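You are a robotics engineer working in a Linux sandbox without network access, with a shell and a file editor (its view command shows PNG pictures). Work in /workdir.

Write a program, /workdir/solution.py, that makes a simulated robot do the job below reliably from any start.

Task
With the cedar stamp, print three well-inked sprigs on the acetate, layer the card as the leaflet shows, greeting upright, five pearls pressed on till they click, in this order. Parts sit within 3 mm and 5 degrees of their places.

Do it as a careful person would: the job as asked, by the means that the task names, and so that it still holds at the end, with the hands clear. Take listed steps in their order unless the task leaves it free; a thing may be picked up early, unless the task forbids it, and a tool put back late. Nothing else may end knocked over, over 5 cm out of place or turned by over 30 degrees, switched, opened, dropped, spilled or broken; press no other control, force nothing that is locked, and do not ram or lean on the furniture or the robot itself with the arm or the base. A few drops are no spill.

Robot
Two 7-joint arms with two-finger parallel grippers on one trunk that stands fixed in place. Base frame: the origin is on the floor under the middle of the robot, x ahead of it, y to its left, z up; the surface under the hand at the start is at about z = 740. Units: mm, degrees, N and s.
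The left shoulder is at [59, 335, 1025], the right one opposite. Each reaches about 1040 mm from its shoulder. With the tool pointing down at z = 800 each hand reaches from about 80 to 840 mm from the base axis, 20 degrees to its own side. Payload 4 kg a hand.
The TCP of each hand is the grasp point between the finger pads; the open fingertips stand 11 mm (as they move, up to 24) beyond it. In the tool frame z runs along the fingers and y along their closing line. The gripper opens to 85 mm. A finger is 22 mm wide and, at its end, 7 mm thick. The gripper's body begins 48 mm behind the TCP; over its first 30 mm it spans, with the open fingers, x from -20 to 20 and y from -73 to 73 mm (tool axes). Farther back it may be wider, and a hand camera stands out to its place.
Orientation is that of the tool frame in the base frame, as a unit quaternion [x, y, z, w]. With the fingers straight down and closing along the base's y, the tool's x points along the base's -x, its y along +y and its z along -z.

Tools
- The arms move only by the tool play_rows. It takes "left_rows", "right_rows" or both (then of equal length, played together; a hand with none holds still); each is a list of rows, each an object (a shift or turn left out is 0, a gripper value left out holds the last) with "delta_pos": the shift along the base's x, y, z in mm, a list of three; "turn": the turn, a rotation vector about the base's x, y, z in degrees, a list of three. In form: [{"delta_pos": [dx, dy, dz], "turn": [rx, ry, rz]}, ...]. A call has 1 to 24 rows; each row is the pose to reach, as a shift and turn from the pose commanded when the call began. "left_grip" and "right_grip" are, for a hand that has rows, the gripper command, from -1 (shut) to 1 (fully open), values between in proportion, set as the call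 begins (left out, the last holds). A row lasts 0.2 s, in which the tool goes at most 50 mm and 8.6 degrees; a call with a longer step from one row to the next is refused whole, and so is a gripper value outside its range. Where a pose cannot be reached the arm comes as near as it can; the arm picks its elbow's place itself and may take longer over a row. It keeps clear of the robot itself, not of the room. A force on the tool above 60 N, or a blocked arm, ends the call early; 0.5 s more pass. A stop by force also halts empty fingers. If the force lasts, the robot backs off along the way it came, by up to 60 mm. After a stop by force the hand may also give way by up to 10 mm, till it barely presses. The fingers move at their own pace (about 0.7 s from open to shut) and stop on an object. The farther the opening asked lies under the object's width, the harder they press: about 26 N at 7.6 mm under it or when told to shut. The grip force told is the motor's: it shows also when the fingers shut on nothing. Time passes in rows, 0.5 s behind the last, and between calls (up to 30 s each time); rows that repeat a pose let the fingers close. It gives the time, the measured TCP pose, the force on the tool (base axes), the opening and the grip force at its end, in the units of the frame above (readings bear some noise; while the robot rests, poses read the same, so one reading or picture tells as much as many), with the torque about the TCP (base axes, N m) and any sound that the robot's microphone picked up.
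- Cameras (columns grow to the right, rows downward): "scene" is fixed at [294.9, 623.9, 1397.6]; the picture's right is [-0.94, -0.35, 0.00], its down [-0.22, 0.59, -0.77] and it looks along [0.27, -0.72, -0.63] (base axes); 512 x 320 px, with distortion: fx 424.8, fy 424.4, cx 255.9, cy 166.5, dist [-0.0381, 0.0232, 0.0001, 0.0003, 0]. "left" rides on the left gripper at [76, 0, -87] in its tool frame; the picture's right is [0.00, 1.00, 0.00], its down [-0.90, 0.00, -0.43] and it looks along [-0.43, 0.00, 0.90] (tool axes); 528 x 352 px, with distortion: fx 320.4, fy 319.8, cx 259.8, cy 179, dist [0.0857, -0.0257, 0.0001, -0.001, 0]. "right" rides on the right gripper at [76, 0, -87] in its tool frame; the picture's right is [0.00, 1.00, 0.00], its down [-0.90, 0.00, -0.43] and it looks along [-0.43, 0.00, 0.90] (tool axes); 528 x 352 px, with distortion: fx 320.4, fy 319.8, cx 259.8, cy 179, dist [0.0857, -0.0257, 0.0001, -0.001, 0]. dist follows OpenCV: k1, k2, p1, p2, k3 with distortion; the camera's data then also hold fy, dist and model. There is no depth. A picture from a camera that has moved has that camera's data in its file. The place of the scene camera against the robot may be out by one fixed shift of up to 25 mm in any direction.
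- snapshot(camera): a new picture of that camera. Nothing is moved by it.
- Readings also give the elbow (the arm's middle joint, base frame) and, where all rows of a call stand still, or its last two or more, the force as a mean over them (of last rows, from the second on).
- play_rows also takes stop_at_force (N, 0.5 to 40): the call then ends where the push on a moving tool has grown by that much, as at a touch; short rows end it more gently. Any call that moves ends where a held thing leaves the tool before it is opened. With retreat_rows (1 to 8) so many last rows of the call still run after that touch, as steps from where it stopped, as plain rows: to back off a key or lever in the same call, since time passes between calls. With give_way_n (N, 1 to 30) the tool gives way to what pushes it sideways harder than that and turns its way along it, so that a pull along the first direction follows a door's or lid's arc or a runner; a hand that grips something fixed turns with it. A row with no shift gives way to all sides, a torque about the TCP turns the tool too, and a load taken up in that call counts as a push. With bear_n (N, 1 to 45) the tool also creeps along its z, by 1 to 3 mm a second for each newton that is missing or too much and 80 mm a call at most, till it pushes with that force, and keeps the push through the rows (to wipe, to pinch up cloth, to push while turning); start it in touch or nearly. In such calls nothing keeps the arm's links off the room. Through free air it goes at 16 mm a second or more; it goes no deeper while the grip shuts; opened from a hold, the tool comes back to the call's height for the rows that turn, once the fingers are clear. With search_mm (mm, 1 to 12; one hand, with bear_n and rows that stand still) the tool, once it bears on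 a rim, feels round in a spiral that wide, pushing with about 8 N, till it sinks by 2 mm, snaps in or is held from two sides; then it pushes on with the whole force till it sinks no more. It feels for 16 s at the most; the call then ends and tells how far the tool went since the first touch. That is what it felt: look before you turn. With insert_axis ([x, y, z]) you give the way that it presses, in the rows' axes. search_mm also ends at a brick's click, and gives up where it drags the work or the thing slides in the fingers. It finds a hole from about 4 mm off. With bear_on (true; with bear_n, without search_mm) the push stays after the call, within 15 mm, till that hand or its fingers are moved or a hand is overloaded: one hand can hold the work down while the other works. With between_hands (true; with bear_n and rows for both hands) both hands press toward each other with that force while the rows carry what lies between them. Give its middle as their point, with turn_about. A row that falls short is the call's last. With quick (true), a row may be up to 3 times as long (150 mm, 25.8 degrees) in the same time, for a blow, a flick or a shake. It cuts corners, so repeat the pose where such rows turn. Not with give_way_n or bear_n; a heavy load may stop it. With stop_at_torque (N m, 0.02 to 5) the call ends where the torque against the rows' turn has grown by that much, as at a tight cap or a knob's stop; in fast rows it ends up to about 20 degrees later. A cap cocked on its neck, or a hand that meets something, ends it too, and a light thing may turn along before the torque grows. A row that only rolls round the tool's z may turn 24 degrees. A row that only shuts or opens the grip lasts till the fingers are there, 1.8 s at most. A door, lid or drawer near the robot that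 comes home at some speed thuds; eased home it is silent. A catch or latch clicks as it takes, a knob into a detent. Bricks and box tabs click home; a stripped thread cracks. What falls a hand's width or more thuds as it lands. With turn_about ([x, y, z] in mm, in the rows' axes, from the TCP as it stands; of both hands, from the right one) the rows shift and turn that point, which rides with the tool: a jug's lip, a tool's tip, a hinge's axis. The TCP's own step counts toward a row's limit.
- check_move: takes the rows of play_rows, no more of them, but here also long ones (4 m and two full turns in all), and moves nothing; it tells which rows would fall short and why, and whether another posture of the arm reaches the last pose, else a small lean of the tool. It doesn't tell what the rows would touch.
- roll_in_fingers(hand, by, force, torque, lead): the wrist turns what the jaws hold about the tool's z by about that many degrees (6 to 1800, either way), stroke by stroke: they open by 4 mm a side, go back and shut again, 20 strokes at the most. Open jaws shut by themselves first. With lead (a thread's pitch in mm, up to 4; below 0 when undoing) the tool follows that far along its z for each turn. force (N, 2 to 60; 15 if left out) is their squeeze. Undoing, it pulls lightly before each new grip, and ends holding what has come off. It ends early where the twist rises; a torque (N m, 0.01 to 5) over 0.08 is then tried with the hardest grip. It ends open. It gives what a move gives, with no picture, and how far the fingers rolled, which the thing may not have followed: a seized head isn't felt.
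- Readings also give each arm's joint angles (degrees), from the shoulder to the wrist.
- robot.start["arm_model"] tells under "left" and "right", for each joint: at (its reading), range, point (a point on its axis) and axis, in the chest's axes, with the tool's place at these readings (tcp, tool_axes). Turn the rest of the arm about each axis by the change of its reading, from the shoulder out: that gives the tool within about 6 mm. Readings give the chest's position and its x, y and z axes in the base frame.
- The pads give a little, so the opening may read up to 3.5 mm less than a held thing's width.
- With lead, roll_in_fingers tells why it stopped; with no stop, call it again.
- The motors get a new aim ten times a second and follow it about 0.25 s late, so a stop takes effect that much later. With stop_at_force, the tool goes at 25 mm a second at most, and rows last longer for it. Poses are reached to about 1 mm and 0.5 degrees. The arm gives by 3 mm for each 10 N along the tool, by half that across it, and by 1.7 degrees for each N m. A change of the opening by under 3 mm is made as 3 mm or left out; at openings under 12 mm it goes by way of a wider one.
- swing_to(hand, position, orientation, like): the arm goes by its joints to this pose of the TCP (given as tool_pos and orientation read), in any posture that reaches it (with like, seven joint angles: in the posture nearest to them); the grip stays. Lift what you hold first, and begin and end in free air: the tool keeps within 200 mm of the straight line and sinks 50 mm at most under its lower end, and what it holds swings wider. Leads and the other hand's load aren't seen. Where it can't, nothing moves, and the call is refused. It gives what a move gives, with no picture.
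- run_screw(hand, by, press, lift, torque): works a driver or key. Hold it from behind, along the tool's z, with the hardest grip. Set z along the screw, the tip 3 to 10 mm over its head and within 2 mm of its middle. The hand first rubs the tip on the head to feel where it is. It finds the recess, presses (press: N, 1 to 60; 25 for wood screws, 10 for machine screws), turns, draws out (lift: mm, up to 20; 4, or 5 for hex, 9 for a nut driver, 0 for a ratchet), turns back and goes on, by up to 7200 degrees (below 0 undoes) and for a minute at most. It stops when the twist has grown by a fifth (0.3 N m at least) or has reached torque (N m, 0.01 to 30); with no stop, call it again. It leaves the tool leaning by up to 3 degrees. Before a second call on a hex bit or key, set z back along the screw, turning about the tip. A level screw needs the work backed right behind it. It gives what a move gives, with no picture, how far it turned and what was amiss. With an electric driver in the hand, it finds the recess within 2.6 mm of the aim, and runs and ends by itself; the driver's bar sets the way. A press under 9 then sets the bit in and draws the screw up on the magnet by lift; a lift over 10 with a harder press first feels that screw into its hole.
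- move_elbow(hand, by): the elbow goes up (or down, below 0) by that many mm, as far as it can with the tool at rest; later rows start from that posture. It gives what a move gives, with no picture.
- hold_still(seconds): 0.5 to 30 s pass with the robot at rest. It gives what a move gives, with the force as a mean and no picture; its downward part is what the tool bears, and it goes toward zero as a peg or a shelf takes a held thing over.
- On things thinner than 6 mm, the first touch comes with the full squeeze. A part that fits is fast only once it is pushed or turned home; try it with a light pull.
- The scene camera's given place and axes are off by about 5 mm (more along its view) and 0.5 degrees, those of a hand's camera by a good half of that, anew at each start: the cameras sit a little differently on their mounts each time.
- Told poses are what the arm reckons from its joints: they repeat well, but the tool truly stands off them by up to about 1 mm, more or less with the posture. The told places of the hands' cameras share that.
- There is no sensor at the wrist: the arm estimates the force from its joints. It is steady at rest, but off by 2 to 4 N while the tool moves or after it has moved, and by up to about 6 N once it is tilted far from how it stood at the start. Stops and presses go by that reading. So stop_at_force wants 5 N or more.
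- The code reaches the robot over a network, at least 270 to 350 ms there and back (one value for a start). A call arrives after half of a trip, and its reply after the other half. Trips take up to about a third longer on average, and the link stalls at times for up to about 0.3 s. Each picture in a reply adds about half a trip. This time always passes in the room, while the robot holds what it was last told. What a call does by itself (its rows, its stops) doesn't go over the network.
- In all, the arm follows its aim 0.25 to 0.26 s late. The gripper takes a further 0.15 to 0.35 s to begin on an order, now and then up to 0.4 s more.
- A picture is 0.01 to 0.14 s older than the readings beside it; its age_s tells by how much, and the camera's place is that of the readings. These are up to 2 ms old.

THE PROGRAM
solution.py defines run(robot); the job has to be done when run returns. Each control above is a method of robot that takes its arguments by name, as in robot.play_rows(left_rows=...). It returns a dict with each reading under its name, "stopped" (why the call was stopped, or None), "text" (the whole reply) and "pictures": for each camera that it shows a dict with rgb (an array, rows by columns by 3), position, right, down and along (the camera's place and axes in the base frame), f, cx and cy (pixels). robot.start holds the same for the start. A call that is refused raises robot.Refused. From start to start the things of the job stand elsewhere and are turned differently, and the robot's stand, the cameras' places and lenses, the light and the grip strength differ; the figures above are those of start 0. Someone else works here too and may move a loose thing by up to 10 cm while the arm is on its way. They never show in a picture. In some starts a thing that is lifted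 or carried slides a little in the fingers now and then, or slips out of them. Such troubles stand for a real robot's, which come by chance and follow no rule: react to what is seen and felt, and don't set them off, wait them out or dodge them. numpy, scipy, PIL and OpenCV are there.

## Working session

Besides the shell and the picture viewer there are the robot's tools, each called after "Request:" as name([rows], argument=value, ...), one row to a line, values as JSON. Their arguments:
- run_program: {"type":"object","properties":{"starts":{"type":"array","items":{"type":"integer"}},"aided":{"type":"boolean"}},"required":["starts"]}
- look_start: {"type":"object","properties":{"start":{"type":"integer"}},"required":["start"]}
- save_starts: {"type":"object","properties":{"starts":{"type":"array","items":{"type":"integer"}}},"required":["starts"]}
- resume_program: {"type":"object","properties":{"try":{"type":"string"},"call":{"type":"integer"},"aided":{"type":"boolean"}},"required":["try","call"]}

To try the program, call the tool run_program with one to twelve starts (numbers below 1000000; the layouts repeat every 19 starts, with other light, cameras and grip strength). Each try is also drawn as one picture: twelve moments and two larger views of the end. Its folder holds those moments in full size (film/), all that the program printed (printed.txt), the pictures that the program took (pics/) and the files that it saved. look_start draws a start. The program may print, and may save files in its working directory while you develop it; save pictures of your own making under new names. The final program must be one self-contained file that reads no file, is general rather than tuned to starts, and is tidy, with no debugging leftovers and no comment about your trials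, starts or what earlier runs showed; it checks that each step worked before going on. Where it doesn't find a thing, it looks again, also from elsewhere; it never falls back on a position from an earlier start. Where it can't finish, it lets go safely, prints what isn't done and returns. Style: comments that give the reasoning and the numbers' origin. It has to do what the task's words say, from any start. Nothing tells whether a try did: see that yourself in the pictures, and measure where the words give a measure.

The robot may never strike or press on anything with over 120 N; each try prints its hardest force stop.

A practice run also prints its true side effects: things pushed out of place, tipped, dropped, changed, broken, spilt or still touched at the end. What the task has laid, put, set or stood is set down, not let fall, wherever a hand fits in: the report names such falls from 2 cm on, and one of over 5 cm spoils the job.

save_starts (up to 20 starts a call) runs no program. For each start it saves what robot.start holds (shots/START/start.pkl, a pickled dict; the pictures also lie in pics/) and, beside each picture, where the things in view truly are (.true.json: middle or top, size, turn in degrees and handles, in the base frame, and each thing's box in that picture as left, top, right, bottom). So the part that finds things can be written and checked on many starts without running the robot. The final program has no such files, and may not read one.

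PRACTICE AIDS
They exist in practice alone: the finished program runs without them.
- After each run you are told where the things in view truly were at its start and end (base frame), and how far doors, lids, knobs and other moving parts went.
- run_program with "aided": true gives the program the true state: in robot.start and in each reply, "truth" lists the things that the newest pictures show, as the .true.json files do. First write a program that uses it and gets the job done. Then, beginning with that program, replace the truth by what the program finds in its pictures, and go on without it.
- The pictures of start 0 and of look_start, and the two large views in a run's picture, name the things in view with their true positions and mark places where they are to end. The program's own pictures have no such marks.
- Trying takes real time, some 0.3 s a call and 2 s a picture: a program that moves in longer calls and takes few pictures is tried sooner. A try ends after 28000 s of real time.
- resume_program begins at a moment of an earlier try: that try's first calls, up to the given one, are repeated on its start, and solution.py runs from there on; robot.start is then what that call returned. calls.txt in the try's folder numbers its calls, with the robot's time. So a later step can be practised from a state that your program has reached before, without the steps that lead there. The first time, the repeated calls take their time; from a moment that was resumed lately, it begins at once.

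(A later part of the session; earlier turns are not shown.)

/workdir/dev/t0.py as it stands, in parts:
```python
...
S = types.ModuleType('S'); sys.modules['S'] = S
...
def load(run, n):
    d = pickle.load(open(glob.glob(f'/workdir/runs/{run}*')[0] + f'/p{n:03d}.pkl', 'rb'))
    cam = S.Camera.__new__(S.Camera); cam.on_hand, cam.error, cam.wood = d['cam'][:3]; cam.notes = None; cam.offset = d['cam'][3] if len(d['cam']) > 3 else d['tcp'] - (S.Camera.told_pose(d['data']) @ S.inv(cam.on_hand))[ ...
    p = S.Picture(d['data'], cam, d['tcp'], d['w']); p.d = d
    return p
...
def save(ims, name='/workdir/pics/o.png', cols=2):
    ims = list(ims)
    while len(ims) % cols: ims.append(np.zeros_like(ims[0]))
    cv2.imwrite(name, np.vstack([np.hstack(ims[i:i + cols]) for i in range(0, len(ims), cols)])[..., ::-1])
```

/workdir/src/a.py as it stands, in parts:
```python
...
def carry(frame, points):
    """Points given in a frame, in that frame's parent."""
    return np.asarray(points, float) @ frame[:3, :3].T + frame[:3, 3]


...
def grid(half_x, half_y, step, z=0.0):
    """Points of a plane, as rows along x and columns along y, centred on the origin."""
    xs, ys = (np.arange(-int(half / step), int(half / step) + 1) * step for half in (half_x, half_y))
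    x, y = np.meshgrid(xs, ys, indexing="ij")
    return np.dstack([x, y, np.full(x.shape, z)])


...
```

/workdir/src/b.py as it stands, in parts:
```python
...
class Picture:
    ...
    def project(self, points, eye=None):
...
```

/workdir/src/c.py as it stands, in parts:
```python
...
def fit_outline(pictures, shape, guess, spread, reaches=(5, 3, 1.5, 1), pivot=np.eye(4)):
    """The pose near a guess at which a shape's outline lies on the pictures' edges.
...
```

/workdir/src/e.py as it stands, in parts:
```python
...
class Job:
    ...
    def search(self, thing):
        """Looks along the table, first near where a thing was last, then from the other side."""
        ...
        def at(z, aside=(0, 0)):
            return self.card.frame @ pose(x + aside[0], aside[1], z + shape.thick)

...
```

```bash
cd /workdir && python - <<'E'
import json,glob
d=json.load(open(glob.glob('shots/4/pics/*scene.true.json')[0]))
L=d if isinstance(d,list) else d.get('things',d)
print([k for k in d] if isinstance(d,dict) else '', [t for t in L if 'holly' in t['name']])
E
grep -h "spot ink pad" runs/02[69]*/dev.log | grep -v "t[0-9][0-9]\]" | grep -o " m[01]\.[0-9]* s[01]\.[0-9]*" | sort | head -5 | tr '\n' ' '; echo; grep -h -B1 "spot acetate" runs/02[69]*/dev.log | grep -A1 "measure_hold stamp" | grep acetate | grep -o " m[01]\.[0-9]* s[01]\.[0-9]*" | sort -k2 | head -12 | tr '\n' ' '
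cd dev; cat > t1.py <<'E'
from t0 import *
import re
ims=[]
for run in ('029_start4','029_start15'):
    L=[l for l in open(f'/workdir/runs/{run}/dev.log') if '  . ' not in l]
    k=[i for i,l in enumerate(L) if 'is_seated holly' in l][0]
    n=int(re.search(r'look (\d+)',[x for x in L[:k] if '] look ' in x][-1])[1])
    p=load(run,n); T=[t[1] for t in p.d['things'] if 'holly' in t[0]][0]
    T=S.fit_outline([p],S.HOLLY,T,[2,2,2,2,2,2],(2,1,1)).frame
    im=p.at(p.rgb,p.project(S.carry(T,S.grid(14,72,0.12)[::-1,::-1]))).astype(np.uint8)
    ims+=[im,im[::-1,::-1]]
save(ims,cols=1)
E
python t1.py
```

```text
['time_s', 'things'] [{'name': 'white holly band', 'centre': [753.0, -55.0, 761.0], 'size': [135.0, 23.0, 12.0], 'yaw': 86.0, 'tilt': 0, 'foot_top_z': [755.0, 767.0], 'box': [149, 144, 183, 180]}]
 m0.74 s0.63  m0.76 s0.57  m0.77 s0.57  m0.79 s0.62  m0.79 s0.63 
 m1.00 s0.53  m1.00 s0.55  m1.00 s0.57  m1.00 s0.57  m1.00 s0.57  m1.00 s0.57  m1.00 s0.57  m1.00 s0.58  m1.00 s0.58  m1.00 s0.58  m1.00 s0.58  m1.00 s0.58 
```

View /workdir/pics/o.png

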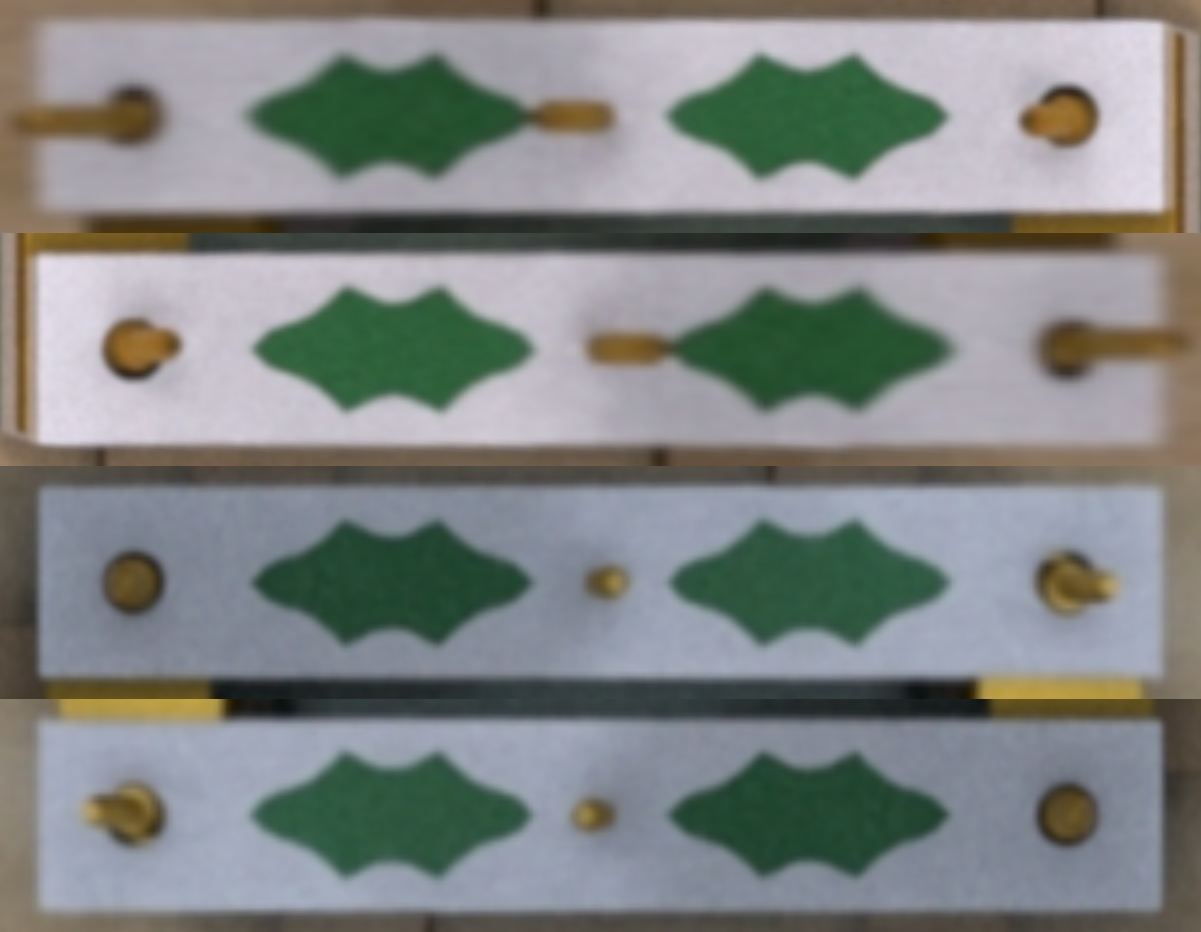

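```bash
cd /workdir && cp -r src src_v029 && cat build.sh && wc -l src/*.py && cat src/a.py src/b.py
```

```text
#!/bin/sh
cd /workdir; cat src/[a-g].py > solution.py
[ "$1" = dev ] && cat dev/hook.py >> solution.py
python -c "import ast;ast.parse(open('solution.py').read())" && wc -l solution.py
  119 src/a.py
  113 src/b.py
  487 src/c.py
  163 src/d.py
  678 src/e.py
 1560 total
"""Window card: stamp three sprigs, stack the layers on the pegs, press five pearls on.

Everything is found with the hand cameras. A colour template gives a thing's rough
place, and its known outline, fitted to the picture's edges, gives its pose. The holes
leave under 1 mm of play round the pegs, so a held layer and the card are measured in
one picture, where most errors of camera and arm cancel.

Units are mm, degrees and N. A pose is a 4 x 4 matrix in the base frame. A thing's own
frame has its origin in the middle of its top face, x towards the card's upper edge,
y to the card's left and z up. A hand's frame is the tool's, turned so that z points up
as well: the fingers close along y, and the camera looks towards +x.
"""
import contextlib
import functools
import itertools
from dataclasses import dataclass, replace

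import cv2
import numpy as np
from scipy.ndimage import gaussian_filter1d, median_filter
from scipy.spatial import cKDTree
from scipy.spatial.transform import Rotation

inv = np.linalg.inv
norm = np.linalg.norm


class Trouble(Exception):
    """A step could not be done; the text says why."""


class Dropped(Trouble):
    """What the hand held is gone."""


# ---------------------------------------------------------------- poses

def pose(x=0.0, y=0.0, z=0.0, yaw=0.0, pitch=0.0, roll=0.0):
    matrix = np.eye(4)
    matrix[:3, :3] = Rotation.from_euler("ZYX", [yaw, pitch, roll], degrees=True).as_matrix()
    matrix[:3, 3] = x, y, z
    return matrix


def from_vector(vector):
    """The pose for a shift and a rotation vector."""
    matrix = np.eye(4)
    matrix[:3, :3] = cv2.Rodrigues(np.radians(np.asarray(vector[3:6], float)))[0]
    matrix[:3, 3] = vector[:3]
    return matrix


def to_vector(matrix):
    return np.r_[matrix[:3, 3], Rotation.from_matrix(matrix[:3, :3]).as_rotvec(degrees=True)]


def carry(frame, points):
    """Points given in a frame, in that frame's parent."""
    return np.asarray(points, float) @ frame[:3, :3].T + frame[:3, 3]


def shifted(frame, x=0.0, y=0.0, z=0.0):
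    """A pose moved along the base's axes."""
    return pose(x, y, z) @ frame


def wrap(angle):
    return (angle + 180) % 360 - 180


def yaw_of(frame):
    return np.degrees(np.arctan2(frame[1, 0], frame[0, 0]))


def tilt_of(frame):
    return np.degrees(np.arccos(np.clip(frame[2, 2], -1, 1)))


def levelled(frame, z=None):
    return pose(frame[0, 3], frame[1, 3], frame[2, 3] if z is None else z, yaw_of(frame))


def gap(first, second):
    """How far two poses are apart: (mm, degrees)."""
    vector = to_vector(inv(first) @ second)
    return norm(vector[:3]), norm(vector[3:])


def grid(half_x, half_y, step, z=0.0):
    """Points of a plane, as rows along x and columns along y, centred on the origin."""
    xs, ys = (np.arange(-int(half / step), int(half / step) + 1) * step for half in (half_x, half_y))
    x, y = np.meshgrid(xs, ys, indexing="ij")
    return np.dstack([x, y, np.full(x.shape, z)])


def in_box(points, x, y, half_x, half_y):
    return (abs(points[..., 0] - x) <= half_x) & (abs(points[..., 1] - y) <= half_y)


def least_squares(misfit, prior, start, noise, rounds=4):
    """Gauss-Newton. Misfits well beyond the noise lose their weight; priors never do.

    The errors along an outline are far from independent, so however many samples there
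    are, they count as 30.
    """
    def both(x):
        return np.r_[misfit(x) / noise, prior(x)]

    x = np.array(start, float)
    count = len(misfit(x))
    for _ in range(rounds):
        errors = both(x)
        slopes = np.array([both(x + 0.02 * axis) - errors for axis in np.eye(len(x))]).T / 0.02
        weights = np.ones(len(errors))
        weights[:count] = min(1, 30 / max(count, 1)) / (1 + (errors[:count] / 2) ** 2) ** 2
        weighted = slopes.T * weights
        x -= np.linalg.solve(weighted @ slopes, weighted @ errors)
    return x


# ---------------------------------------------------------------- pictures

def tip_length(opening):
    """How far the fingertips stand beyond the TCP; they swing back as they open."""
    return np.interp(opening, [0, 20, 30, 42.5, 60, 85.3], [23.9, 24, 23.5, 22.2, 18.7, 10.8])


class Camera:
    """A hand camera: how it really sits on its hand, and how it sees the board's wood."""

    def __init__(self, data, hand):
        self.on_hand = inv(hand) @ self.told_pose(data)
        self.offset = np.zeros(3)  # from its told places to the arm's readings, in the base frame
        self.error = np.zeros(6)   # from its told pose to the true one
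        self.wood = None
        self.notes = None  # the card's printed notes as this camera sees them

    @staticmethod
    def told_pose(data):
        frame = pose(*data["position"])
        axes = np.array([data["right"], data["down"], data["along"]]).T
        frame[:3, :3] = Rotation.from_matrix(axes).as_matrix()
        return frame

    def learn_offset(self, pictures):
        """Told places lie up to 2 mm off the arm's readings, and moves go by those. With the
        hand turned several ways, that offset can be told from the camera's place on the hand."""
        terms = np.vstack([np.hstack([picture.hand[:3, :3], -np.eye(3, 2)]) for picture in pictures])
        told = np.concatenate([picture.told[:3, 3] - picture.tcp for picture in pictures])
        self.on_hand[:3, 3], self.offset[:2] = np.split(np.linalg.lstsq(terms, told, rcond=None)[0], [3])

    def learn_wood(self, pictures):
        """The commonest warm colour is the board. Colours taken against it hold in any light."""
        logs = np.concatenate([picture.logs[picture.clear > 0] for picture in pictures])
        warm = logs[(logs[:, 0] > logs[:, 1]) & (logs[:, 1] > logs[:, 2] + 0.05) & (logs[:, 1] > 4)]
        if len(warm) < 1000:
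            raise Trouble("the board is not in view")
        hues = -np.diff(warm, axis=1)
        counts, *bins = np.histogram2d(*hues.T, bins=40, range=[[0, 0.8], [0, 0.8]])
        peak = np.unravel_index(cv2.GaussianBlur(counts, (0, 0), 1.5).argmax(), counts.shape)
        near = norm(hues - [edges[k] + 0.01 for edges, k in zip(bins, peak)], axis=1) < 0.06
        self.wood = np.median(warm[near], axis=0)


class Picture:
    """One picture, looked up by points in space. The hand's own fingers count as unseen."""

    def __init__(self, data, camera, tcp, opening):
        self.camera = camera
        self.told, self.tcp = camera.told_pose(data), tcp
        self.focal = np.array([data["f"], data.get("fy", data["f"])])
        self.centre = np.array([data["cx"], data["cy"]])
        self.lens = data.get("dist", np.zeros(5))
        self.rgb = cv2.GaussianBlur(data["rgb"].astype(np.float32), (0, 0), 0.6)
        self.logs = np.log(self.rgb + 4)
        self.clear = np.zeros(self.rgb.shape[:2], np.uint8)
        self.clear[2:-2, 2:-2] = 1
        self.hide_fingers(opening)

    @property
    def hand(self):
        """The hand's pose. The camera's told pose is steadier than the arm's own reading."""
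        return shifted(self.told, *self.camera.offset) @ inv(self.camera.on_hand)

    @property
    def eye(self):
        return self.hand @ self.camera.on_hand @ from_vector(self.camera.error)

    def project(self, points, eye=None):
        eye = self.eye if eye is None else eye
        x, y, depth = np.moveaxis((np.asarray(points, float) - eye[:3, 3]) @ eye[:3, :3], -1, 0)
        x, y = x / np.maximum(depth, 1), y / np.maximum(depth, 1)
        k1, k2, p1, p2, k3 = self.lens
        r = np.minimum(x * x + y * y, 2)  # the lens polynomial folds back outside the picture
        bulge = 1 + r * (k1 + r * (k2 + r * k3))
        return np.stack([x * bulge + 2 * p1 * x * y + p2 * (r + 2 * x * x),
                         y * bulge + 2 * p2 * x * y + p1 * (r + 2 * y * y)], -1) * self.focal + self.centre

    def hide(self, corners):
        """Counts all that lies behind a convex body as unseen."""
        cv2.fillConvexPoly(self.clear, cv2.convexHull(np.round(self.project(corners)).astype(np.int32)), 0)

    def hide_fingers(self, opening):
        inner, tip = opening / 2 - 0.5, tip_length(opening)
        # Cross-sections (half width, y from, y to, depth) of finger and link, with 1 mm to spare.
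        finger = [(10, inner, inner + 9, tip + 1), (12, inner, inner + 9, tip - 3),
                  (9, inner, inner + 16, tip - 5), (12, inner, inner + 15, tip - 39)]
        link = [(13, inner + 3, inner + 24, tip - 41), (19, 8 + inner / 4, 52 + inner / 2, -52)]
        for side, sections in itertools.product((-1, 1), (finger, link)):
            self.hide(carry(self.hand, [(x, side * y, -depth) for half, *ys, depth in sections
                                        for x in (-half, half) for y in ys]))

    def at_height(self, frame, z):
        """A pose slid along its line of sight to another height."""
        ray = frame[:3, 3] - self.eye[:3, 3]
        return shifted(frame, *(ray * (z - frame[2, 3]) / ray[2]))

    def at(self, image, pixels):
        """An image of this picture's size, read at any array of pixel positions."""
        rows = np.clip(pixels, -50, 5000).astype(np.float32).reshape(pixels.shape[0], -1, 2)
        values = cv2.remap(image, rows, None, cv2.INTER_LINEAR)
        return values.reshape(pixels.shape[:-1] + image.shape[2:])

    def colours(self, points):
        """(lightness, red over green, green over blue) as logarithms against the wood, and
        whether each point is in view."""
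        return self.colours_at(self.project(points))

    def colours_at(self, pixels):
        logs = self.at(self.logs, pixels) - self.camera.wood
        return np.concatenate([logs.mean(-1, keepdims=True), -np.diff(logs)], -1), self.at(self.clear, pixels) > 0
```

```bash
cd /workdir && cat src/c.py
```

```text
# ---------------------------------------------------------------- the things

# Sizes were measured in calibrated pictures, heights by touch.
BOARD_THICK, RAIL_HIGH, CARD_THICK = 6, 9, 5
PEGS = [(x, y) for x in (-56, 56) for y in (56, -56)]
PEG_RADIUS, HOLE_RADIUS = 3.0, 3.75
SHOULDER, PIN_TOP = 23, 31  # above the card: there a peg narrows to a pin, and the pin ends
PEARL_RADIUS, PEARL_HIGH = 8, 16
# The sprig's pairs of twigs: root on the stem, reach to the side, rise towards the tip.
SPRIG_TWIGS = [(-10.4, 10.8, 7.2), (-5.8, 11.7, 9.2), (-0.9, 9.6, 9.8), (3.7, 6.5, 8.7), (7.4, 3.0, 7.2)]

# Colours as ranges of (lightness, red over green, green over blue) against the wood.
GOLD = (-2, 2), (-0.2, 0.4), (0.3, 3)
RED = (-2, 1), (0.28, 3), (-1, 0.3)
GREEN = (-1.4, 0.2), (-1.5, -0.3), (-0.06, 0.6)
WHITE = (-0.15, 2), (-0.22, 0.0), (-0.5, -0.07)
PAPER = (-0.5, 0.4), (-0.16, -0.035), (-0.01, 0.18)
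DARK = (-4, -0.6), (-0.7, 0.1), (-0.6, 0.6)
UP = np.array([0.0, 0.0, 1.0])


def likeness(colours, ranges):
    """1 inside the ranges, 0 outside, with a soft border."""
    low, high = np.array(ranges).T
    return np.clip(0.5 + np.minimum(colours - low, high - colours) / [0.2, 0.05, 0.06], 0, 1).prod(-1)


# An outline is an array of samples, each (point, direction out of the material, tangent).

def box_outline(half_x, half_y, outward=1):
    samples = []
    for normal, far, half in (((1, 0, 0), half_x, half_y), ((0, 1, 0), half_y, half_x),
                              ((-1, 0, 0), half_x, half_y), ((0, -1, 0), half_y, half_x)):
        normal, tangent = np.array(normal), np.cross(UP, normal)
        for along in np.linspace(2 - half, half - 2, int(min(half, 20 + half / 4))):
            samples.append((far * normal + along * tangent, outward * normal, tangent))
    return np.array(samples, float)


def arc_outline(centre, radius, first, second, span, count, outward=1):
    """A circle's arc in the plane of two unit vectors, up to span degrees each side of the first."""
    angles = np.radians(np.linspace(-span, span, count))[:, None]
    radial = np.cos(angles) * first + np.sin(angles) * second
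    tangent = np.cos(angles) * second - np.sin(angles) * first
    return np.stack([centre + radius * radial, outward * radial, tangent], 1)


def post_outline(foot, radius, height, eye):
    """Both flanks and the foot of an upright cylinder, as an eye sees them."""
    toward = (eye - foot) * [1, 1, 0] + 1e-6
    toward /= norm(toward)
    side = np.cross(UP, toward)
    left, right = ([(foot + sign * radius * side + z * UP, sign * side, UP)
                    for z in np.linspace(1, height - 1, 8)] for sign in (1, -1))
    arc = arc_outline(foot, radius, toward if eye[2] > foot[2] else -toward, side, 80, 14)
    arc[:, 1] -= UP
    return np.concatenate([right[::-1], arc, left])


@dataclass(frozen=True)
class Slab:
    """A flat thing with a rectangular top."""
    name: str
    half_x: float
    half_y: float
    thick: float
    colour: tuple
    period: int           # the turn after which it looks the same
    holes: tuple = ()
    window: float = 0     # half the width of a frame's opening
    squash: float = 0     # how much narrower it gets in the fingers
    marks: tuple = ()     # patches (x, y, half x, half y, colour channel, least step from the plain face)

    @property
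    def rim_colour(self):
        return self.colour

    @property
    def width(self):
        """What the fingers span: the narrow way across, or one rim of a frame."""
        return self.half_x - self.window if self.window else 2 * min(self.half_x, self.half_y)

    def face(self, points, margin=0.0):
        inside = in_box(points, 0, 0, self.half_x + margin, self.half_y + margin)
        return inside & ~in_box(points, 0, 0, self.window - margin, self.window - margin) if self.window else inside

    def outline(self, eye):
        pieces = [box_outline(self.half_x, self.half_y)]
        if self.window:
            pieces.append(box_outline(self.window, self.window, -1))
        pieces += [arc_outline((x, y, 0), HOLE_RADIUS, *np.eye(3)[:2], 171, 20, -1) for x, y in self.holes]
        return np.concatenate(pieces)


class Card(Slab):
    """The card back. Its paper hardly differs from the wood, so its pegs are its outline."""

    rim_colour = GOLD

    def outline(self, eye):
        # Blur lifts a dark peg's foot: by parallax the paper lies 0.3 mm under it.
        return np.concatenate([post_outline(np.array([x, y, 0.3]), PEG_RADIUS, SHOULDER - 2, eye)
                               for x, y in PEGS])


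class Pearl(Slab):
    """A cylinder under a half sphere. Its flanks mirror the board and look a little thin."""

    def face(self, points, margin=0.0):
        return norm(points[..., :2], axis=-1) <= PEARL_RADIUS + margin

    def outline(self, eye):
        middle = -PEARL_RADIUS * UP
        ray = (middle - eye) / norm(middle - eye)
        crown = UP - ray[2] * ray + 1e-6
        crown /= norm(crown)
        return np.concatenate([post_outline(-PEARL_HIGH * UP, PEARL_RADIUS - 0.2, PEARL_HIGH - PEARL_RADIUS, eye),
                               arc_outline(middle, PEARL_RADIUS, crown, np.cross(ray, crown), 85, 18)])


def holes_at(x):
    return (x, 56), (x, -56)


CARD = Card("card back", 67.5, 67.5, CARD_THICK, PAPER, 90)
GREEN_BAND = Slab("green band", 15, 67.5, 5, GREEN, 360, holes_at(3.5))
RED_BAND = Slab("red band", 21, 67.5, 5, RED, 360, holes_at(-9.5))
WINDOW = Slab("acetate window", 67.5, 67.5, 9, WHITE, 90, tuple(PEGS), 47.25)
GOLD_FRAME = Slab("gold frame", 67.5, 67.5, 4, GOLD, 90, tuple(PEGS), 47.25)
HOLLY = Slab("holly band", 11.5, 67.5, 4, WHITE, 180, holes_at(0), squash=0.7,
             marks=((0, 25, 3, 8, 1, -0.15), (0, -25, 3, 8, 1, -0.15)))  # two green leaves
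GREETING = Slab("greeting band", 11.5, 67.5, 4, WHITE, 360, holes_at(0),
                marks=((-1, 47, 2, 1, 0, -0.2), (-2, 0, 4, 37, 1, 0.04)))  # dark tree on the left, red words
STAMP = Slab("stamp", 20, 18, 23.7, (), 360)
PAD = Slab("ink pad", 34, 48, 5, DARK, 180)  # the tin, which is its outline; the felt stands on that
PEARL = Pearl("pearl", PEARL_RADIUS, PEARL_RADIUS, PEARL_HIGH, RED, 1)
# A toppled pearl, dome towards -x, in a level frame on top of the middle of its flank.
ON_ITS_SIDE = pose(-3, 0, -PEARL_RADIUS, pitch=-90) @ pose(z=PEARL_RADIUS)


@dataclass(eq=False)
class Thing:
    shape: Slab
    frame: np.ndarray     # where it was last seen
    known: bool = False
    fallen: bool = False  # it may lean, or lie on top of something
    home: np.ndarray = None  # where it was first taken from

    @property
    def toppled(self):
        return tilt_of(self.frame) > 60

    @property
    def footing(self):
        """Its pose, but for a toppled pearl the level frame on its flank."""
        return self.frame @ inv(ON_ITS_SIDE) if self.toppled else self.frame


# ---------------------------------------------------------------- fitting

def crest(before, at, after):
    """Where a parabola through three samples peaks, from the middle one."""
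    return np.clip((after - before) / (2 * (2 * at - before - after) + 1e-9), -0.5, 0.5)


def find_edges(picture, frame, shape, reach):
    """Where the picture has edges within reach mm of a shape's outline.

    Returns the outline's points, their edge pixels, the edges' normals, and how many
    samples were in view. Of several edges, the one with the thing's own colour just
    inside it wins, which tells a top face's rim from its side's foot and its shadow.
    """
    outline = shape.outline(carry(inv(frame), picture.eye[:3, 3]))
    points, outward, tangent = carry(frame, outline[:, 0]), *np.moveaxis(outline[:, 1:] @ frame[:3, :3].T, 1, 0)
    pixels, inner = picture.project(points), picture.project(points - 2 * outward)
    normals = (picture.project(points + 0.1 * tangent) - pixels)[:, ::-1] * [1, -1]
    normals *= (np.sign((normals * (pixels - inner)).sum(1)) / (norm(normals, axis=1) + 1e-9))[:, None]
    width = max(2.0, reach * picture.focal[0] / norm(frame[:3, 3] - picture.eye[:3, 3]))
    steps = np.arange(-int(2 * width) - 6, int(2 * width) + 7) / 2
    tracks = pixels[:, None] + steps[:, None] * normals[:, None]
    clear = picture.at(picture.clear, tracks) > 0
    seen = clear[:, abs(steps) <= 2].all(1)
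    if seen.sum() < 10:
        return outline[:0, 0], pixels[:0], normals[:0], 0
    tracks, clear, normals = tracks[seen], clear[seen], normals[seen]
    behind = np.roll(picture.colours_at(tracks)[0], 5, axis=1)
    if reach > 2 and shape.rim_colour:
        alike = likeness(behind, shape.rim_colour)
    else:  # close to the truth, the thing's colour can be read on the spot
        own = median_filter(picture.colours_at(inner[seen])[0], (11, 1), mode="nearest")
        alike = np.exp(-0.5 * (((behind - own[:, None]) / [0.35, 0.15, 0.15]) ** 2).sum(2))
    rgb = picture.at(picture.rgb, tracks)
    slope = norm(gaussian_filter1d(rgb, 1.2, 1, order=1), axis=2) / (rgb.mean((1, 2))[:, None] + 30)
    peak = (slope >= np.roll(slope, 1, 1)) & (slope > np.roll(slope, -1, 1)) & (slope > 0.012)  # over the grain
    score = peak * clear * (abs(steps) <= width) * np.sqrt(slope) * np.exp(-0.5 * (steps / width) ** 2) * (0.03 + alike)
    rows, best = np.arange(len(score)), score.argmax(1).clip(1, len(steps) - 2)
    between = crest(*(slope[rows, best + k] for k in (-1, 0, 1))) / 2
    found = score[rows, best] > 0
    hits = tracks[rows, best] + between[:, None] * normals
    return outline[seen, 0][found], hits[found], normals[found], int(seen.sum())


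def edge_misfit(picture, frame, edges, eye=None):
    points, hits, normals, _ = edges
    return ((picture.project(carry(frame, points), eye) - hits) * normals).sum(1)


@dataclass
class Fit:
    frame: np.ndarray
    match: float  # share of the features in view that lie where the pose says
    seen: float   # share of the features that is in view


def fit_outline(pictures, shape, guess, spread, reaches=(5, 3, 1.5, 1), pivot=np.eye(4)):
    """The pose near a guess at which a shape's outline lies on the pictures' edges.

    spread is how far the guess may be out, along and about the axes of a pivot on the thing.
    Blur makes a bright thing look a little too wide, and so too near; that width is a seventh
    unknown (pixels).
    """
    before, after = guess @ pivot, inv(pivot)

    def frame(x):
        return before @ from_vector(x) @ after

    def misfit(x):
        return np.concatenate([edge_misfit(p, frame(x), found) for p, found in zip(pictures, edges)]) + x[6]

    x = np.zeros(7)
    for reach in reaches:
        edges = [find_edges(picture, frame(x), shape, reach) for picture in pictures]
        seen = sum(found[3] for found in edges)
        if not seen:
            return Fit(guess, 0.0, 0.0)
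        x = least_squares(misfit, lambda x: x / [*spread, 0.3], x, 0.5 * reach)
    match = (abs(misfit(x)) < 0.9 * reaches[-1]).sum() / seen
    return Fit(frame(x), match, seen / len(pictures) / len(shape.outline(UP)))


def calibrate(pictures, fits, height):
    """Finds a camera's mounting error from fits of the pegs seen from several sides.

    Returns the card's fit, with the match of the worst view. The card's height is given,
    as the views cannot tell it from the camera's.
    """
    camera, card = pictures[0].camera, levelled(fits[0].frame, height)
    edges = [find_edges(picture, fit.frame, CARD, 1) for picture, fit in zip(pictures, fits)]
    spread = [4, 4, 4, 0.6, 0.6, 0.6, 9, 9, 9]  # twice the mounts' told scatter; the card is free

    def misfits(x):
        frame = card @ pose(x[6], x[7], 0, x[8])
        return [edge_misfit(p, frame, found, p.hand @ camera.on_hand @ from_vector(x[:6])) for p, found in zip(pictures, edges)]

    camera.learn_offset(pictures)
    x = np.r_[camera.error, 0, 0, 0]
    for noise in (20, 3, 0.5):
        x = least_squares(lambda x: np.concatenate(misfits(x)), lambda x: x / spread, x, noise)
    camera.error = x[:6]
    match = min((abs(errors) < 1.5).sum() / max(found[3], 1) for errors, found in zip(misfits(x), edges))
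    return Fit(card @ pose(x[6], x[7], 0, x[8]), match, 1.0)


# ---------------------------------------------------------------- searching

def sprig(points, width):
    """The sprig, tip towards +x, drawn with lines of that width: 1 on a line, 0 off it."""
    t = np.linspace(0, 1, 60)[:, None]
    lines = [np.hstack([31.5 * t - 16.2, 0 * t])]
    lines += [np.hstack([root + rise * t ** 1.5, reach * t]) for root, reach, rise in SPRIG_TWIGS]
    folded = np.stack([points[..., 0], abs(points[..., 1])], -1)
    return np.exp(-0.5 * (cKDTree(np.vstack(lines)).query(folded)[0] / width) ** 2).astype(np.float32)


def detail(image, seen, fine, coarse):
    """What is left of an image between two blurs (pixels): lines without light and shade."""
    seen = seen.astype(np.float32)
    fine, coarse = (cv2.GaussianBlur(image * seen, (0, 0), s) / (cv2.GaussianBlur(seen, (0, 0), s) + 1e-3)
                    for s in (fine, coarse))
    return (fine - coarse) * seen


class Pattern:
    """A drawing on a thing's top. Small patches of it are found in a picture one by one,
    so that it may be partly hidden."""

    STEP = 0.35  # about a pixel of a close picture

    def __init__(self, points, image, patch):
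        self.points, self.image, self.half = points, image, int(patch / 2 / self.STEP)
        inner = np.zeros(image.shape, np.uint8)
        inner[self.half:-self.half, self.half:-self.half] = 1
        corners = cv2.goodFeaturesToTrack(image, 150, 0.03, self.half * 0.7, mask=inner, blockSize=self.half)
        self.spots = [] if corners is None else corners[:, 0, ::-1].astype(int)

    @classmethod
    def learn(cls, pictures, frames, half_x, half_y, patch):
        points = grid(half_x, half_y, cls.STEP)
        views = [cls.lines(picture, carry(frame, points)) for picture, frame in zip(pictures, frames)]
        return cls(points, np.mean([lines for lines, _ in views], 0), patch)

    @staticmethod
    def lines(picture, points):
        colours, seen = picture.colours(points)
        return detail(colours[..., 0], seen, 0.7, 6), seen

    def find_patches(self, picture, frame, reach):
        """The drawing's points, the pixels where they were found, and how many were in view."""
        slack = int(reach / self.STEP) + 1
        half_x, half_y = self.points[-1, -1, :2] + (slack + 0.5) * self.STEP
        view, seen = self.lines(picture, carry(frame, grid(half_x, half_y, self.STEP)))
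        points, moves, count = [], [], 0
        for i, j in self.spots:
            top, left, size = i - self.half, j - self.half, 2 * self.half + 1
            area = np.s_[top:top + size + 2 * slack, left:left + size + 2 * slack]
            if seen[area].mean() < 0.9:
                continue
            count += 1
            scores = cv2.matchTemplate(view[area], self.image[top:top + size, left:left + size], cv2.TM_CCOEFF_NORMED)
            a, b = np.unravel_index(scores.argmax(), scores.shape)
            if scores[a, b] > 0.55 and 0 < a < 2 * slack and 0 < b < 2 * slack:
                points.append(self.points[i, j])
                moves.append((a - slack + crest(*scores[a - 1:a + 2, b]), b - slack + crest(*scores[a, b - 1:b + 2]), 0))
        points, moves = np.reshape(points, (-1, 3)), np.reshape(moves, (-1, 3))
        return points, picture.project(carry(frame, points + moves * self.STEP)), count

    def fit(self, pictures, guess, spread, reaches=(3, 1.2)):
        def misfit(x):
            return np.concatenate([(picture.project(carry(guess @ from_vector(x), points)) - hits).ravel()
                                   for picture, (points, hits, _) in zip(pictures, found)])

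        x = np.zeros(6)
        for reach in reaches:
            found = [self.find_patches(picture, guess @ from_vector(x), reach) for picture in pictures]
            if sum(len(points) for points, _, _ in found) < 5:
                return Fit(guess, 0.0, 0.0)
            for noise in (reach, 0.3):
                x = least_squares(misfit, lambda x: x / spread, x, noise)
        good = (norm(misfit(x).reshape(-1, 2), axis=1) < 1).sum()
        return Fit(guess @ from_vector(x), good / sum(count for _, _, count in found), good / len(pictures) / len(self.spots))


@functools.cache
def drawn_sprig():
    points = grid(18, 15, Pattern.STEP)
    return Pattern(points, detail(-sprig(points, 0.6), np.ones(points.shape[:2]), 0.7, 6), 11)


@functools.cache
def templates(shape):
    """(grid step, [(yaw, template)]) for a shape at every turn that looks different."""
    if shape is STAMP:
        points = grid(22, 22, 1)
        drawings = [(yaw, -sprig(carry(pose(yaw=-yaw), points), 0.9)) for yaw in range(0, 360, 6)]
        return 1, [(yaw, detail(drawn, np.ones_like(drawn), 0.3, 2.5)) for yaw, drawn in drawings]
    step = 1 if shape is PEARL else 2
    radius = np.hypot(shape.half_x, shape.half_y) + 10
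    turned = []
    for yaw in range(0, min(shape.period, 180), 3):
        points = carry(pose(yaw=-yaw), grid(radius, radius, step))
        face, ring = shape.face(points), shape.face(points, 9) & ~shape.face(points, 4)
        turned.append((yaw, (face / face.sum() - ring / ring.sum()).astype(np.float32)))
    return step, turned


def candidates(picture, shape, height, count):
    """Rough poses at a height, best first, anywhere in a picture.

    A place scores where the shape's face has its colour and the ring round it has not.
    The stamp is as pale as the board, so it is told by the sprig drawn on its top.
    """
    step, turned = templates(shape)
    margin = len(turned[0][1]) // 2
    span = 1.2 * (picture.eye[2, 3] - height) + margin * step  # as far as the lens sees from up there
    points = grid(span, span, step) + (*picture.hand[:2, 3], height)
    colours, seen = picture.colours(points)
    if not seen.any():
        return []
    box = tuple(slice(max(ks.min() - margin, 0), ks.max() + margin + 1) for ks in np.nonzero(seen))
    points, colours, seen = points[box], colours[box], seen[box]
    if min(seen.shape) <= 2 * margin:
        return []
    if shape is STAMP:  # the noise keeps blank places from matching by chance
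        evidence = detail(colours[..., 0], seen, 0.6, 2.5) + np.random.default_rng(0).normal(0, 0.01, seen.shape)
        method = cv2.TM_CCOEFF_NORMED
    else:
        evidence, method = np.where(seen, likeness(colours, shape.colour), 0.2), cv2.TM_CCORR
    scores = np.array([cv2.matchTemplate(evidence.astype(np.float32), t, method) for _, t in turned])
    best, yaws, found = scores.max(0), scores.argmax(0), []
    while len(found) < count and best.max() > 0.3:
        i, j = np.unravel_index(best.argmax(), best.shape)
        found.append(pose(*points[i + margin, j + margin], turned[yaws[i, j]][0]))
        cv2.circle(best, (int(j), int(i)), int(max(min(shape.half_x, 25) + 6, shape.half_y / 2) / step), 0, -1)
    return found


def marks_shown(picture, shape, frame):
    """Whether a band bears its own decoration, the right way round."""
    def patch(x, y, half_x, half_y):
        colours, seen = picture.colours(carry(frame @ pose(x, y), grid(half_x, half_y, 0.5)))
        return colours[seen] if seen.mean() > 0.5 else np.full((1, 3), np.nan)

    for x, y, half_x, half_y, channel, least in shape.marks:
        plain = np.median(np.vstack([patch(side, y, 0.5, half_y + 4) for side in (-9, 9)]), 0)
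        if not (patch(x, y, half_x, half_y).mean(0) - plain)[channel] / least >= 1:
            return False
    return True


def shows_print(picture, frame):
    """Whether there is a sprig on the film. Wet ink may shine, so its lightness tells nothing,
    but it is at least 0.04 cooler in hue than the wood beside it."""
    points = grid(19, 16, 0.5)
    colours, seen = picture.colours(carry(frame, points))
    warmth = colours[..., 1] + colours[..., 2]
    on, off = seen & (sprig(points, 1) > 0.5), seen & (sprig(points, 2) < 0.3)
    return on.any() and off.any() and warmth[on].mean() - np.median(warmth[off]) < -0.02


def colour_share(picture, shape, points):
    colours, shown = picture.colours(points)
    return likeness(colours[shown], shape.colour).sum() / max(shown.sum(), 1)


def refine(pictures, shape, guess, seen=0.6, fallen=False):
    """The fit of a resting thing near a guess, or None if the pictures do not bear it out."""
    picture, least = pictures[-1], 0.72
    if shape is STAMP:
        spread = [4, 4, 5, 8, 8, 6] if fallen else [4, 4, 0.5, 0.2, 0.2, 6]
        fit = drawn_sprig().fit(pictures, guess, spread, (2.2, 1.2))
        return fit if fit.seen > 0.45 else None
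    if shape is PEARL and tilt_of(guess) > 60:
        # It may as well be wedged at any angle, so little more is asked than a red lump of its size.
        fit, least = fit_outline(pictures, shape, guess, [5, 5, 3, 0.1, 0.1, 20], (4, 2.5, 1.5, 1), inv(ON_ITS_SIDE)), 0.3
        if colour_share(picture, shape, carry(fit.frame @ inv(ON_ITS_SIDE), grid(4, 5, 1, -PEARL_RADIUS))) < 0.6:
            return None
    elif shape is PEARL:  # too small to show its height; a fold of red cloth can match three quarters of it
        fit = fit_outline(pictures, shape, guess, [5, 5, 0.3, 0.1, 0.1, 0.1], (4, 2.5, 1.5, 1))
        least = least if fallen else 0.85
    elif shape is PAD:  # black on black: its edges do not show its height
        fit = fit_outline(pictures, shape, guess, [8, 8, 0.5, 0.3, 0.3, 5], (5, 3, 2))
        fit.match *= colour_share(picture, shape, carry(fit.frame, grid(shape.half_x - 3, shape.half_y - 3, 3)))
    else:
        fit = fit_outline(pictures, shape, guess, [8, 8, 10, 8, 8, 5] if fallen else [8, 8, 6, 3, 3, 5])
    return fit if fit.match > least and fit.seen > seen and marks_shown(picture, shape, fit.frame) else None


def guesses(picture, shape, rough, floor, fallen):
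    """Yields the poses in which a thing may lie at a place in a picture, the likeliest first."""
    if shape is PEARL:  # the place is that of its middle
        upright = shifted(picture.at_height(rough, floor + PEARL_RADIUS), z=PEARL_RADIUS)
        yield upright
        for yaw in range(0, 360, 30) if fallen else ():
            yield upright @ pose(yaw=yaw) @ pose(2) @ ON_ITS_SIDE
        return
    if shape is CARD:  # its pegs are so thin that a guess must be good to 3 mm
        for x, y in itertools.product((0, -4, 4), repeat=2):
            yield shifted(picture.at_height(rough, floor + shape.thick), x, y)
        return
    turns = (0, 180) if shape.period == 360 and shape.holes else (0,)
    leans = [(0, 0), (0, 14), (0, -14), (14, 0), (-14, 0)] if fallen else [(0, 0)]
    for (pitch, roll), lift, turn in itertools.product(leans, (0, 12, 24) if fallen else (0,), turns):
        top = floor + lift + shape.thick + (RAIL_HIGH / 2 if shape.holes else 0)
        yield picture.at_height(rough, top) @ pose(0, 0, 0, turn, pitch, roll)


def recognise(picture, thing, floor, seen=0.6):
    """Yields the fits of a thing in a picture, best first.

    floor(point) is the height of what lies under a point. Of the turns that look alike,
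    a fit has the one nearest to the last pose's.
    """
    shape = thing.shape
    height = floor(thing.frame[:3, 3]) + (PEARL_RADIUS if shape is PEARL else shape.thick + 3)
    for rough in candidates(picture, shape, height, 12 if shape is PEARL else 6):
        fits = []
        for guess in guesses(picture, shape, rough, floor(rough[:3, 3]), thing.fallen):
            fits += filter(None, [refine([picture], shape, guess, seen, thing.fallen)])
            if fits and fits[-1].match > 0.95 and shape is not PEARL:
                break
        if fits:
            fit = max(fits, key=lambda fit: fit.match)
            if tilt_of(fit.frame) < 60:
                turns = round(wrap(yaw_of(thing.footing) - yaw_of(fit.frame)) / shape.period)
                fit.frame = fit.frame @ pose(yaw=turns * shape.period)
            yield fit
```

```bash
cd /workdir && cat src/d.py
```

```text
# ---------------------------------------------------------------- arms

FLIP = pose(pitch=180)  # from a hand's frame to the tool's, and back
TOUCH = 6               # N; the force reading is off by up to 4 N while the arm moves
REACH = 722             # shoulder to wrist; upper arm and forearm make 735 mm
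TWISTS = 15, 325        # the last joint's range of 350 degrees, less what the elbow's posture takes
LEANS = -30, 55         # about the closing line; further, the camera or the wrist nears the table


class Arm:
    def __init__(self, robot, name):
        self.robot, self.name, self.side = robot, name, 1 if name == "left" else -1
        model = robot.start["arm_model"][name]
        self.shoulder = np.add(robot.start["chest position"], model["point"][1])
        self.hand_length = norm(np.subtract(model["tcp"], model["point"][5]))
        self.held = None   # the thing in the fingers
        self.hold = None   # its pose in the hand's frame
        self.heard = ""
        self.read(robot.start)
        self.camera = Camera(robot.start["pictures"][name], self.pose)

    def read(self, reply):
        tool = pose(*reply[self.name + "_tool_pos"])
        tool[:3, :3] = Rotation.from_quat(reply[self.name + "_orientation"]).as_matrix()
        self.pose = tool @ FLIP
        self.opening = reply[self.name + "_grip_width"]
        self.squeeze = reply[self.name + "_finger_force"]
        self.heard += str(reply.get("heard") or "")

    def look(self):
        data = self.robot.snapshot(camera=self.name)["pictures"][self.name]
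        return Picture(data, self.camera, self.pose[:3, 3], self.opening)

    def posture(self, frames):
        """For hand poses: how far the wrist is from the shoulder, its bearing from there,
        and how far the last joint is wound up."""
        wrist = frames[..., :3, 3] + self.hand_length * frames[..., :3, 2] - self.shoulder
        bearing = np.degrees(np.arctan2(wrist[..., 1], wrist[..., 0]))
        yaw = np.degrees(np.arctan2(frames[..., 1, 0], frames[..., 0, 0]))
        return norm(wrist, axis=-1), bearing, (self.side * (yaw - bearing) + 10) % 360 - 10

    def strain(self, frames):
        """A cost for hand poses: 0 well within the arm's range, infinite outside it."""
        reach, _, twist = self.posture(frames)
        slack = np.minimum(twist - TWISTS[0], TWISTS[1] - twist)
        cost = np.maximum(reach - 690, 0) / 20 + np.maximum(25 - slack, 0) / 25
        lean = np.degrees(np.arcsin(-frames[..., 2, 0]))
        return np.where((reach <= REACH) & (slack >= 0) & (LEANS[0] <= lean) & (lean <= LEANS[1]), cost, np.inf)

    def coordinates(self, frame):
        """Place, lean about the base's x and y, and yaw. On a straight line between two sets of
        these the wrist goes straight as well, and the last joint never passes its stop."""
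        _, bearing, twist = self.posture(frame)
        axis = np.cross(UP, frame[:3, 2])
        lean = np.r_[frame[:3, 3], axis / (norm(axis) + 1e-12) * tilt_of(frame)]
        wound = bearing + self.side * twist
        return np.r_[lean[:5], wound + wrap(yaw_of(inv(from_vector(lean)) @ frame) - wound)]

    def play(self, frames, opening=None, guard=None):
        """Goes through poses, one a row. Returns whether it got to the last without a touch."""
        rows = [{"delta_pos": (frame[:3, 3] - self.pose[:3, 3]).tolist(),
                 "turn": to_vector(frame @ inv(self.pose))[3:].tolist()} for frame in frames]
        order = {self.name + "_rows": rows}
        if opening is not None:
            order[self.name + "_grip"] = float(np.clip(opening / 42.5 - 1, -1, 1))
        if guard:
            order["stop_at_force"] = guard
        return self.run(order)

    def run(self, order):
        reply = self.robot.play_rows(**order)
        self.read(reply)
        if self.held and self.squeeze < 3:  # sliding or falling? The fingers need a second to tell.
            self.read(self.robot.hold_still(seconds=1))
        if self.held and (self.opening < 4 or self.squeeze < 3):
            thing = self.held
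            thing.known, thing.fallen = False, True
            self.let_go()
            raise Dropped(f"the {thing.shape.name} slipped out of the fingers")
        return not reply["stopped"]

    def move(self, target, pace=35, opening=None, guard=None):
        """Goes straight to a pose, pace mm a row. Returns False if it met something or fell short."""
        while True:
            start = self.coordinates(self.pose)
            way = self.coordinates(target) - start
            count = int(np.ceil(max(norm(way[:3]) / pace, norm(way[3:]) / 7.5, 1)))
            rows = min(count, 22)  # keeps a call's turn under 180 degrees
            stations = start + np.outer(np.arange(1, rows + 1) / count, way)
            frames = [from_vector([*station[:5], 0]) @ pose(yaw=station[5]) for station in stations]
            if not self.play(frames, opening, guard) or gap(self.pose, frames[-1])[0] > 12:
                return False
            if rows == count:
                return True

    def travel(self, target, height, opening=None):
        """Up to a height of the TCP, across, and down."""
        over_here = shifted(self.pose, z=max(height - self.pose[2, 3], 0))
        over_there = shifted(target, z=max(height - target[2, 3], 0))
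        stations = [over_here] * bool(height - self.pose[2, 3] > 2) + [over_there] + [target] * bool(height - target[2, 3] > 2)
        for station in stations:
            if not self.move(station, opening=opening if station is not over_here else None):
                raise Trouble(f"the {self.name} arm cannot get to {np.round(station[:3, 3])}")

    def rise(self, by, pace=15):
        """Goes up, as far as it can. Under load the arm has given way, and falls short by that at first."""
        target = shifted(self.pose, z=by)
        self.move(target, pace)
        if target[2, 3] - self.pose[2, 3] > 3:
            self.move(target, pace)

    def lower(self, target, pace=1.0, guard=TOUCH):
        """A slow, guarded move. The stop comes 0.25 s late, so 1 mm a row adds about 4 N."""
        return self.move(target, pace, guard=guard)

    def settle(self, target, points=((0, 0, 0),), tolerance=0.45):
        """Corrects until points of the hand's frame are over their places at a target pose.
        Returns False if it met something.

        The joints stick and then jump by up to 1 mm, so a small error is ordered only in part.
        """
        for _ in range(6):
            error = carry(target, points) - carry(self.pose, points)
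            if norm(error[:, :2], axis=1).max() < tolerance and abs(error[:, 2]).max() < 1.2:
                break
            step = to_vector(inv(self.pose) @ target)
            if not self.lower(self.pose @ from_vector(step * (0.6 if abs(error).max() < 1.5 else 1)), 3):
                return False
        return True

    def grip(self, opening):
        self.play([self.pose], opening)

    def take(self, width, share):
        """Grips with a share of the full strength. The squeeze sets in 1 mm under a thing's
        width, and is full 9 mm further."""
        self.grip(width - 1 - 9 * share if share < 1 else 0)
        return -2 < self.opening - width < 4 and self.squeeze > 3

    def let_go(self, clearance=9):
        thing, self.held = self.held, None
        thing.frame = self.pose @ self.hold
        self.grip(max(self.opening, thing.shape.width) + clearance)

    def bear(self, force, seconds):
        self.run({self.name + "_rows": [{}] * int(seconds / 0.2), "bear_n": force})

    def rest_pose(self):
        return pose(450, self.side * 410, 1000, self.side * 90)

    def unfold(self):
        """Takes the elbow-up posture for which the ranges above hold."""
        target = shifted(self.rest_pose(), 30, -self.side * 80, 20) @ FLIP
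        self.read(self.robot.swing_to(hand=self.name, position=target[:3, 3].tolist(), like=[0, 20, 0, 85, 0, 75, 90],
                                      orientation=Rotation.from_matrix(target[:3, :3]).as_quat().tolist()))

    def park(self):
        if self.side * self.pose[1, 3] < 300 or self.pose[2, 3] < 950:
            if self.pose[2, 3] < 840:
                self.move(shifted(self.pose, z=845 - self.pose[2, 3]))
            self.move(self.rest_pose(), 45)
```

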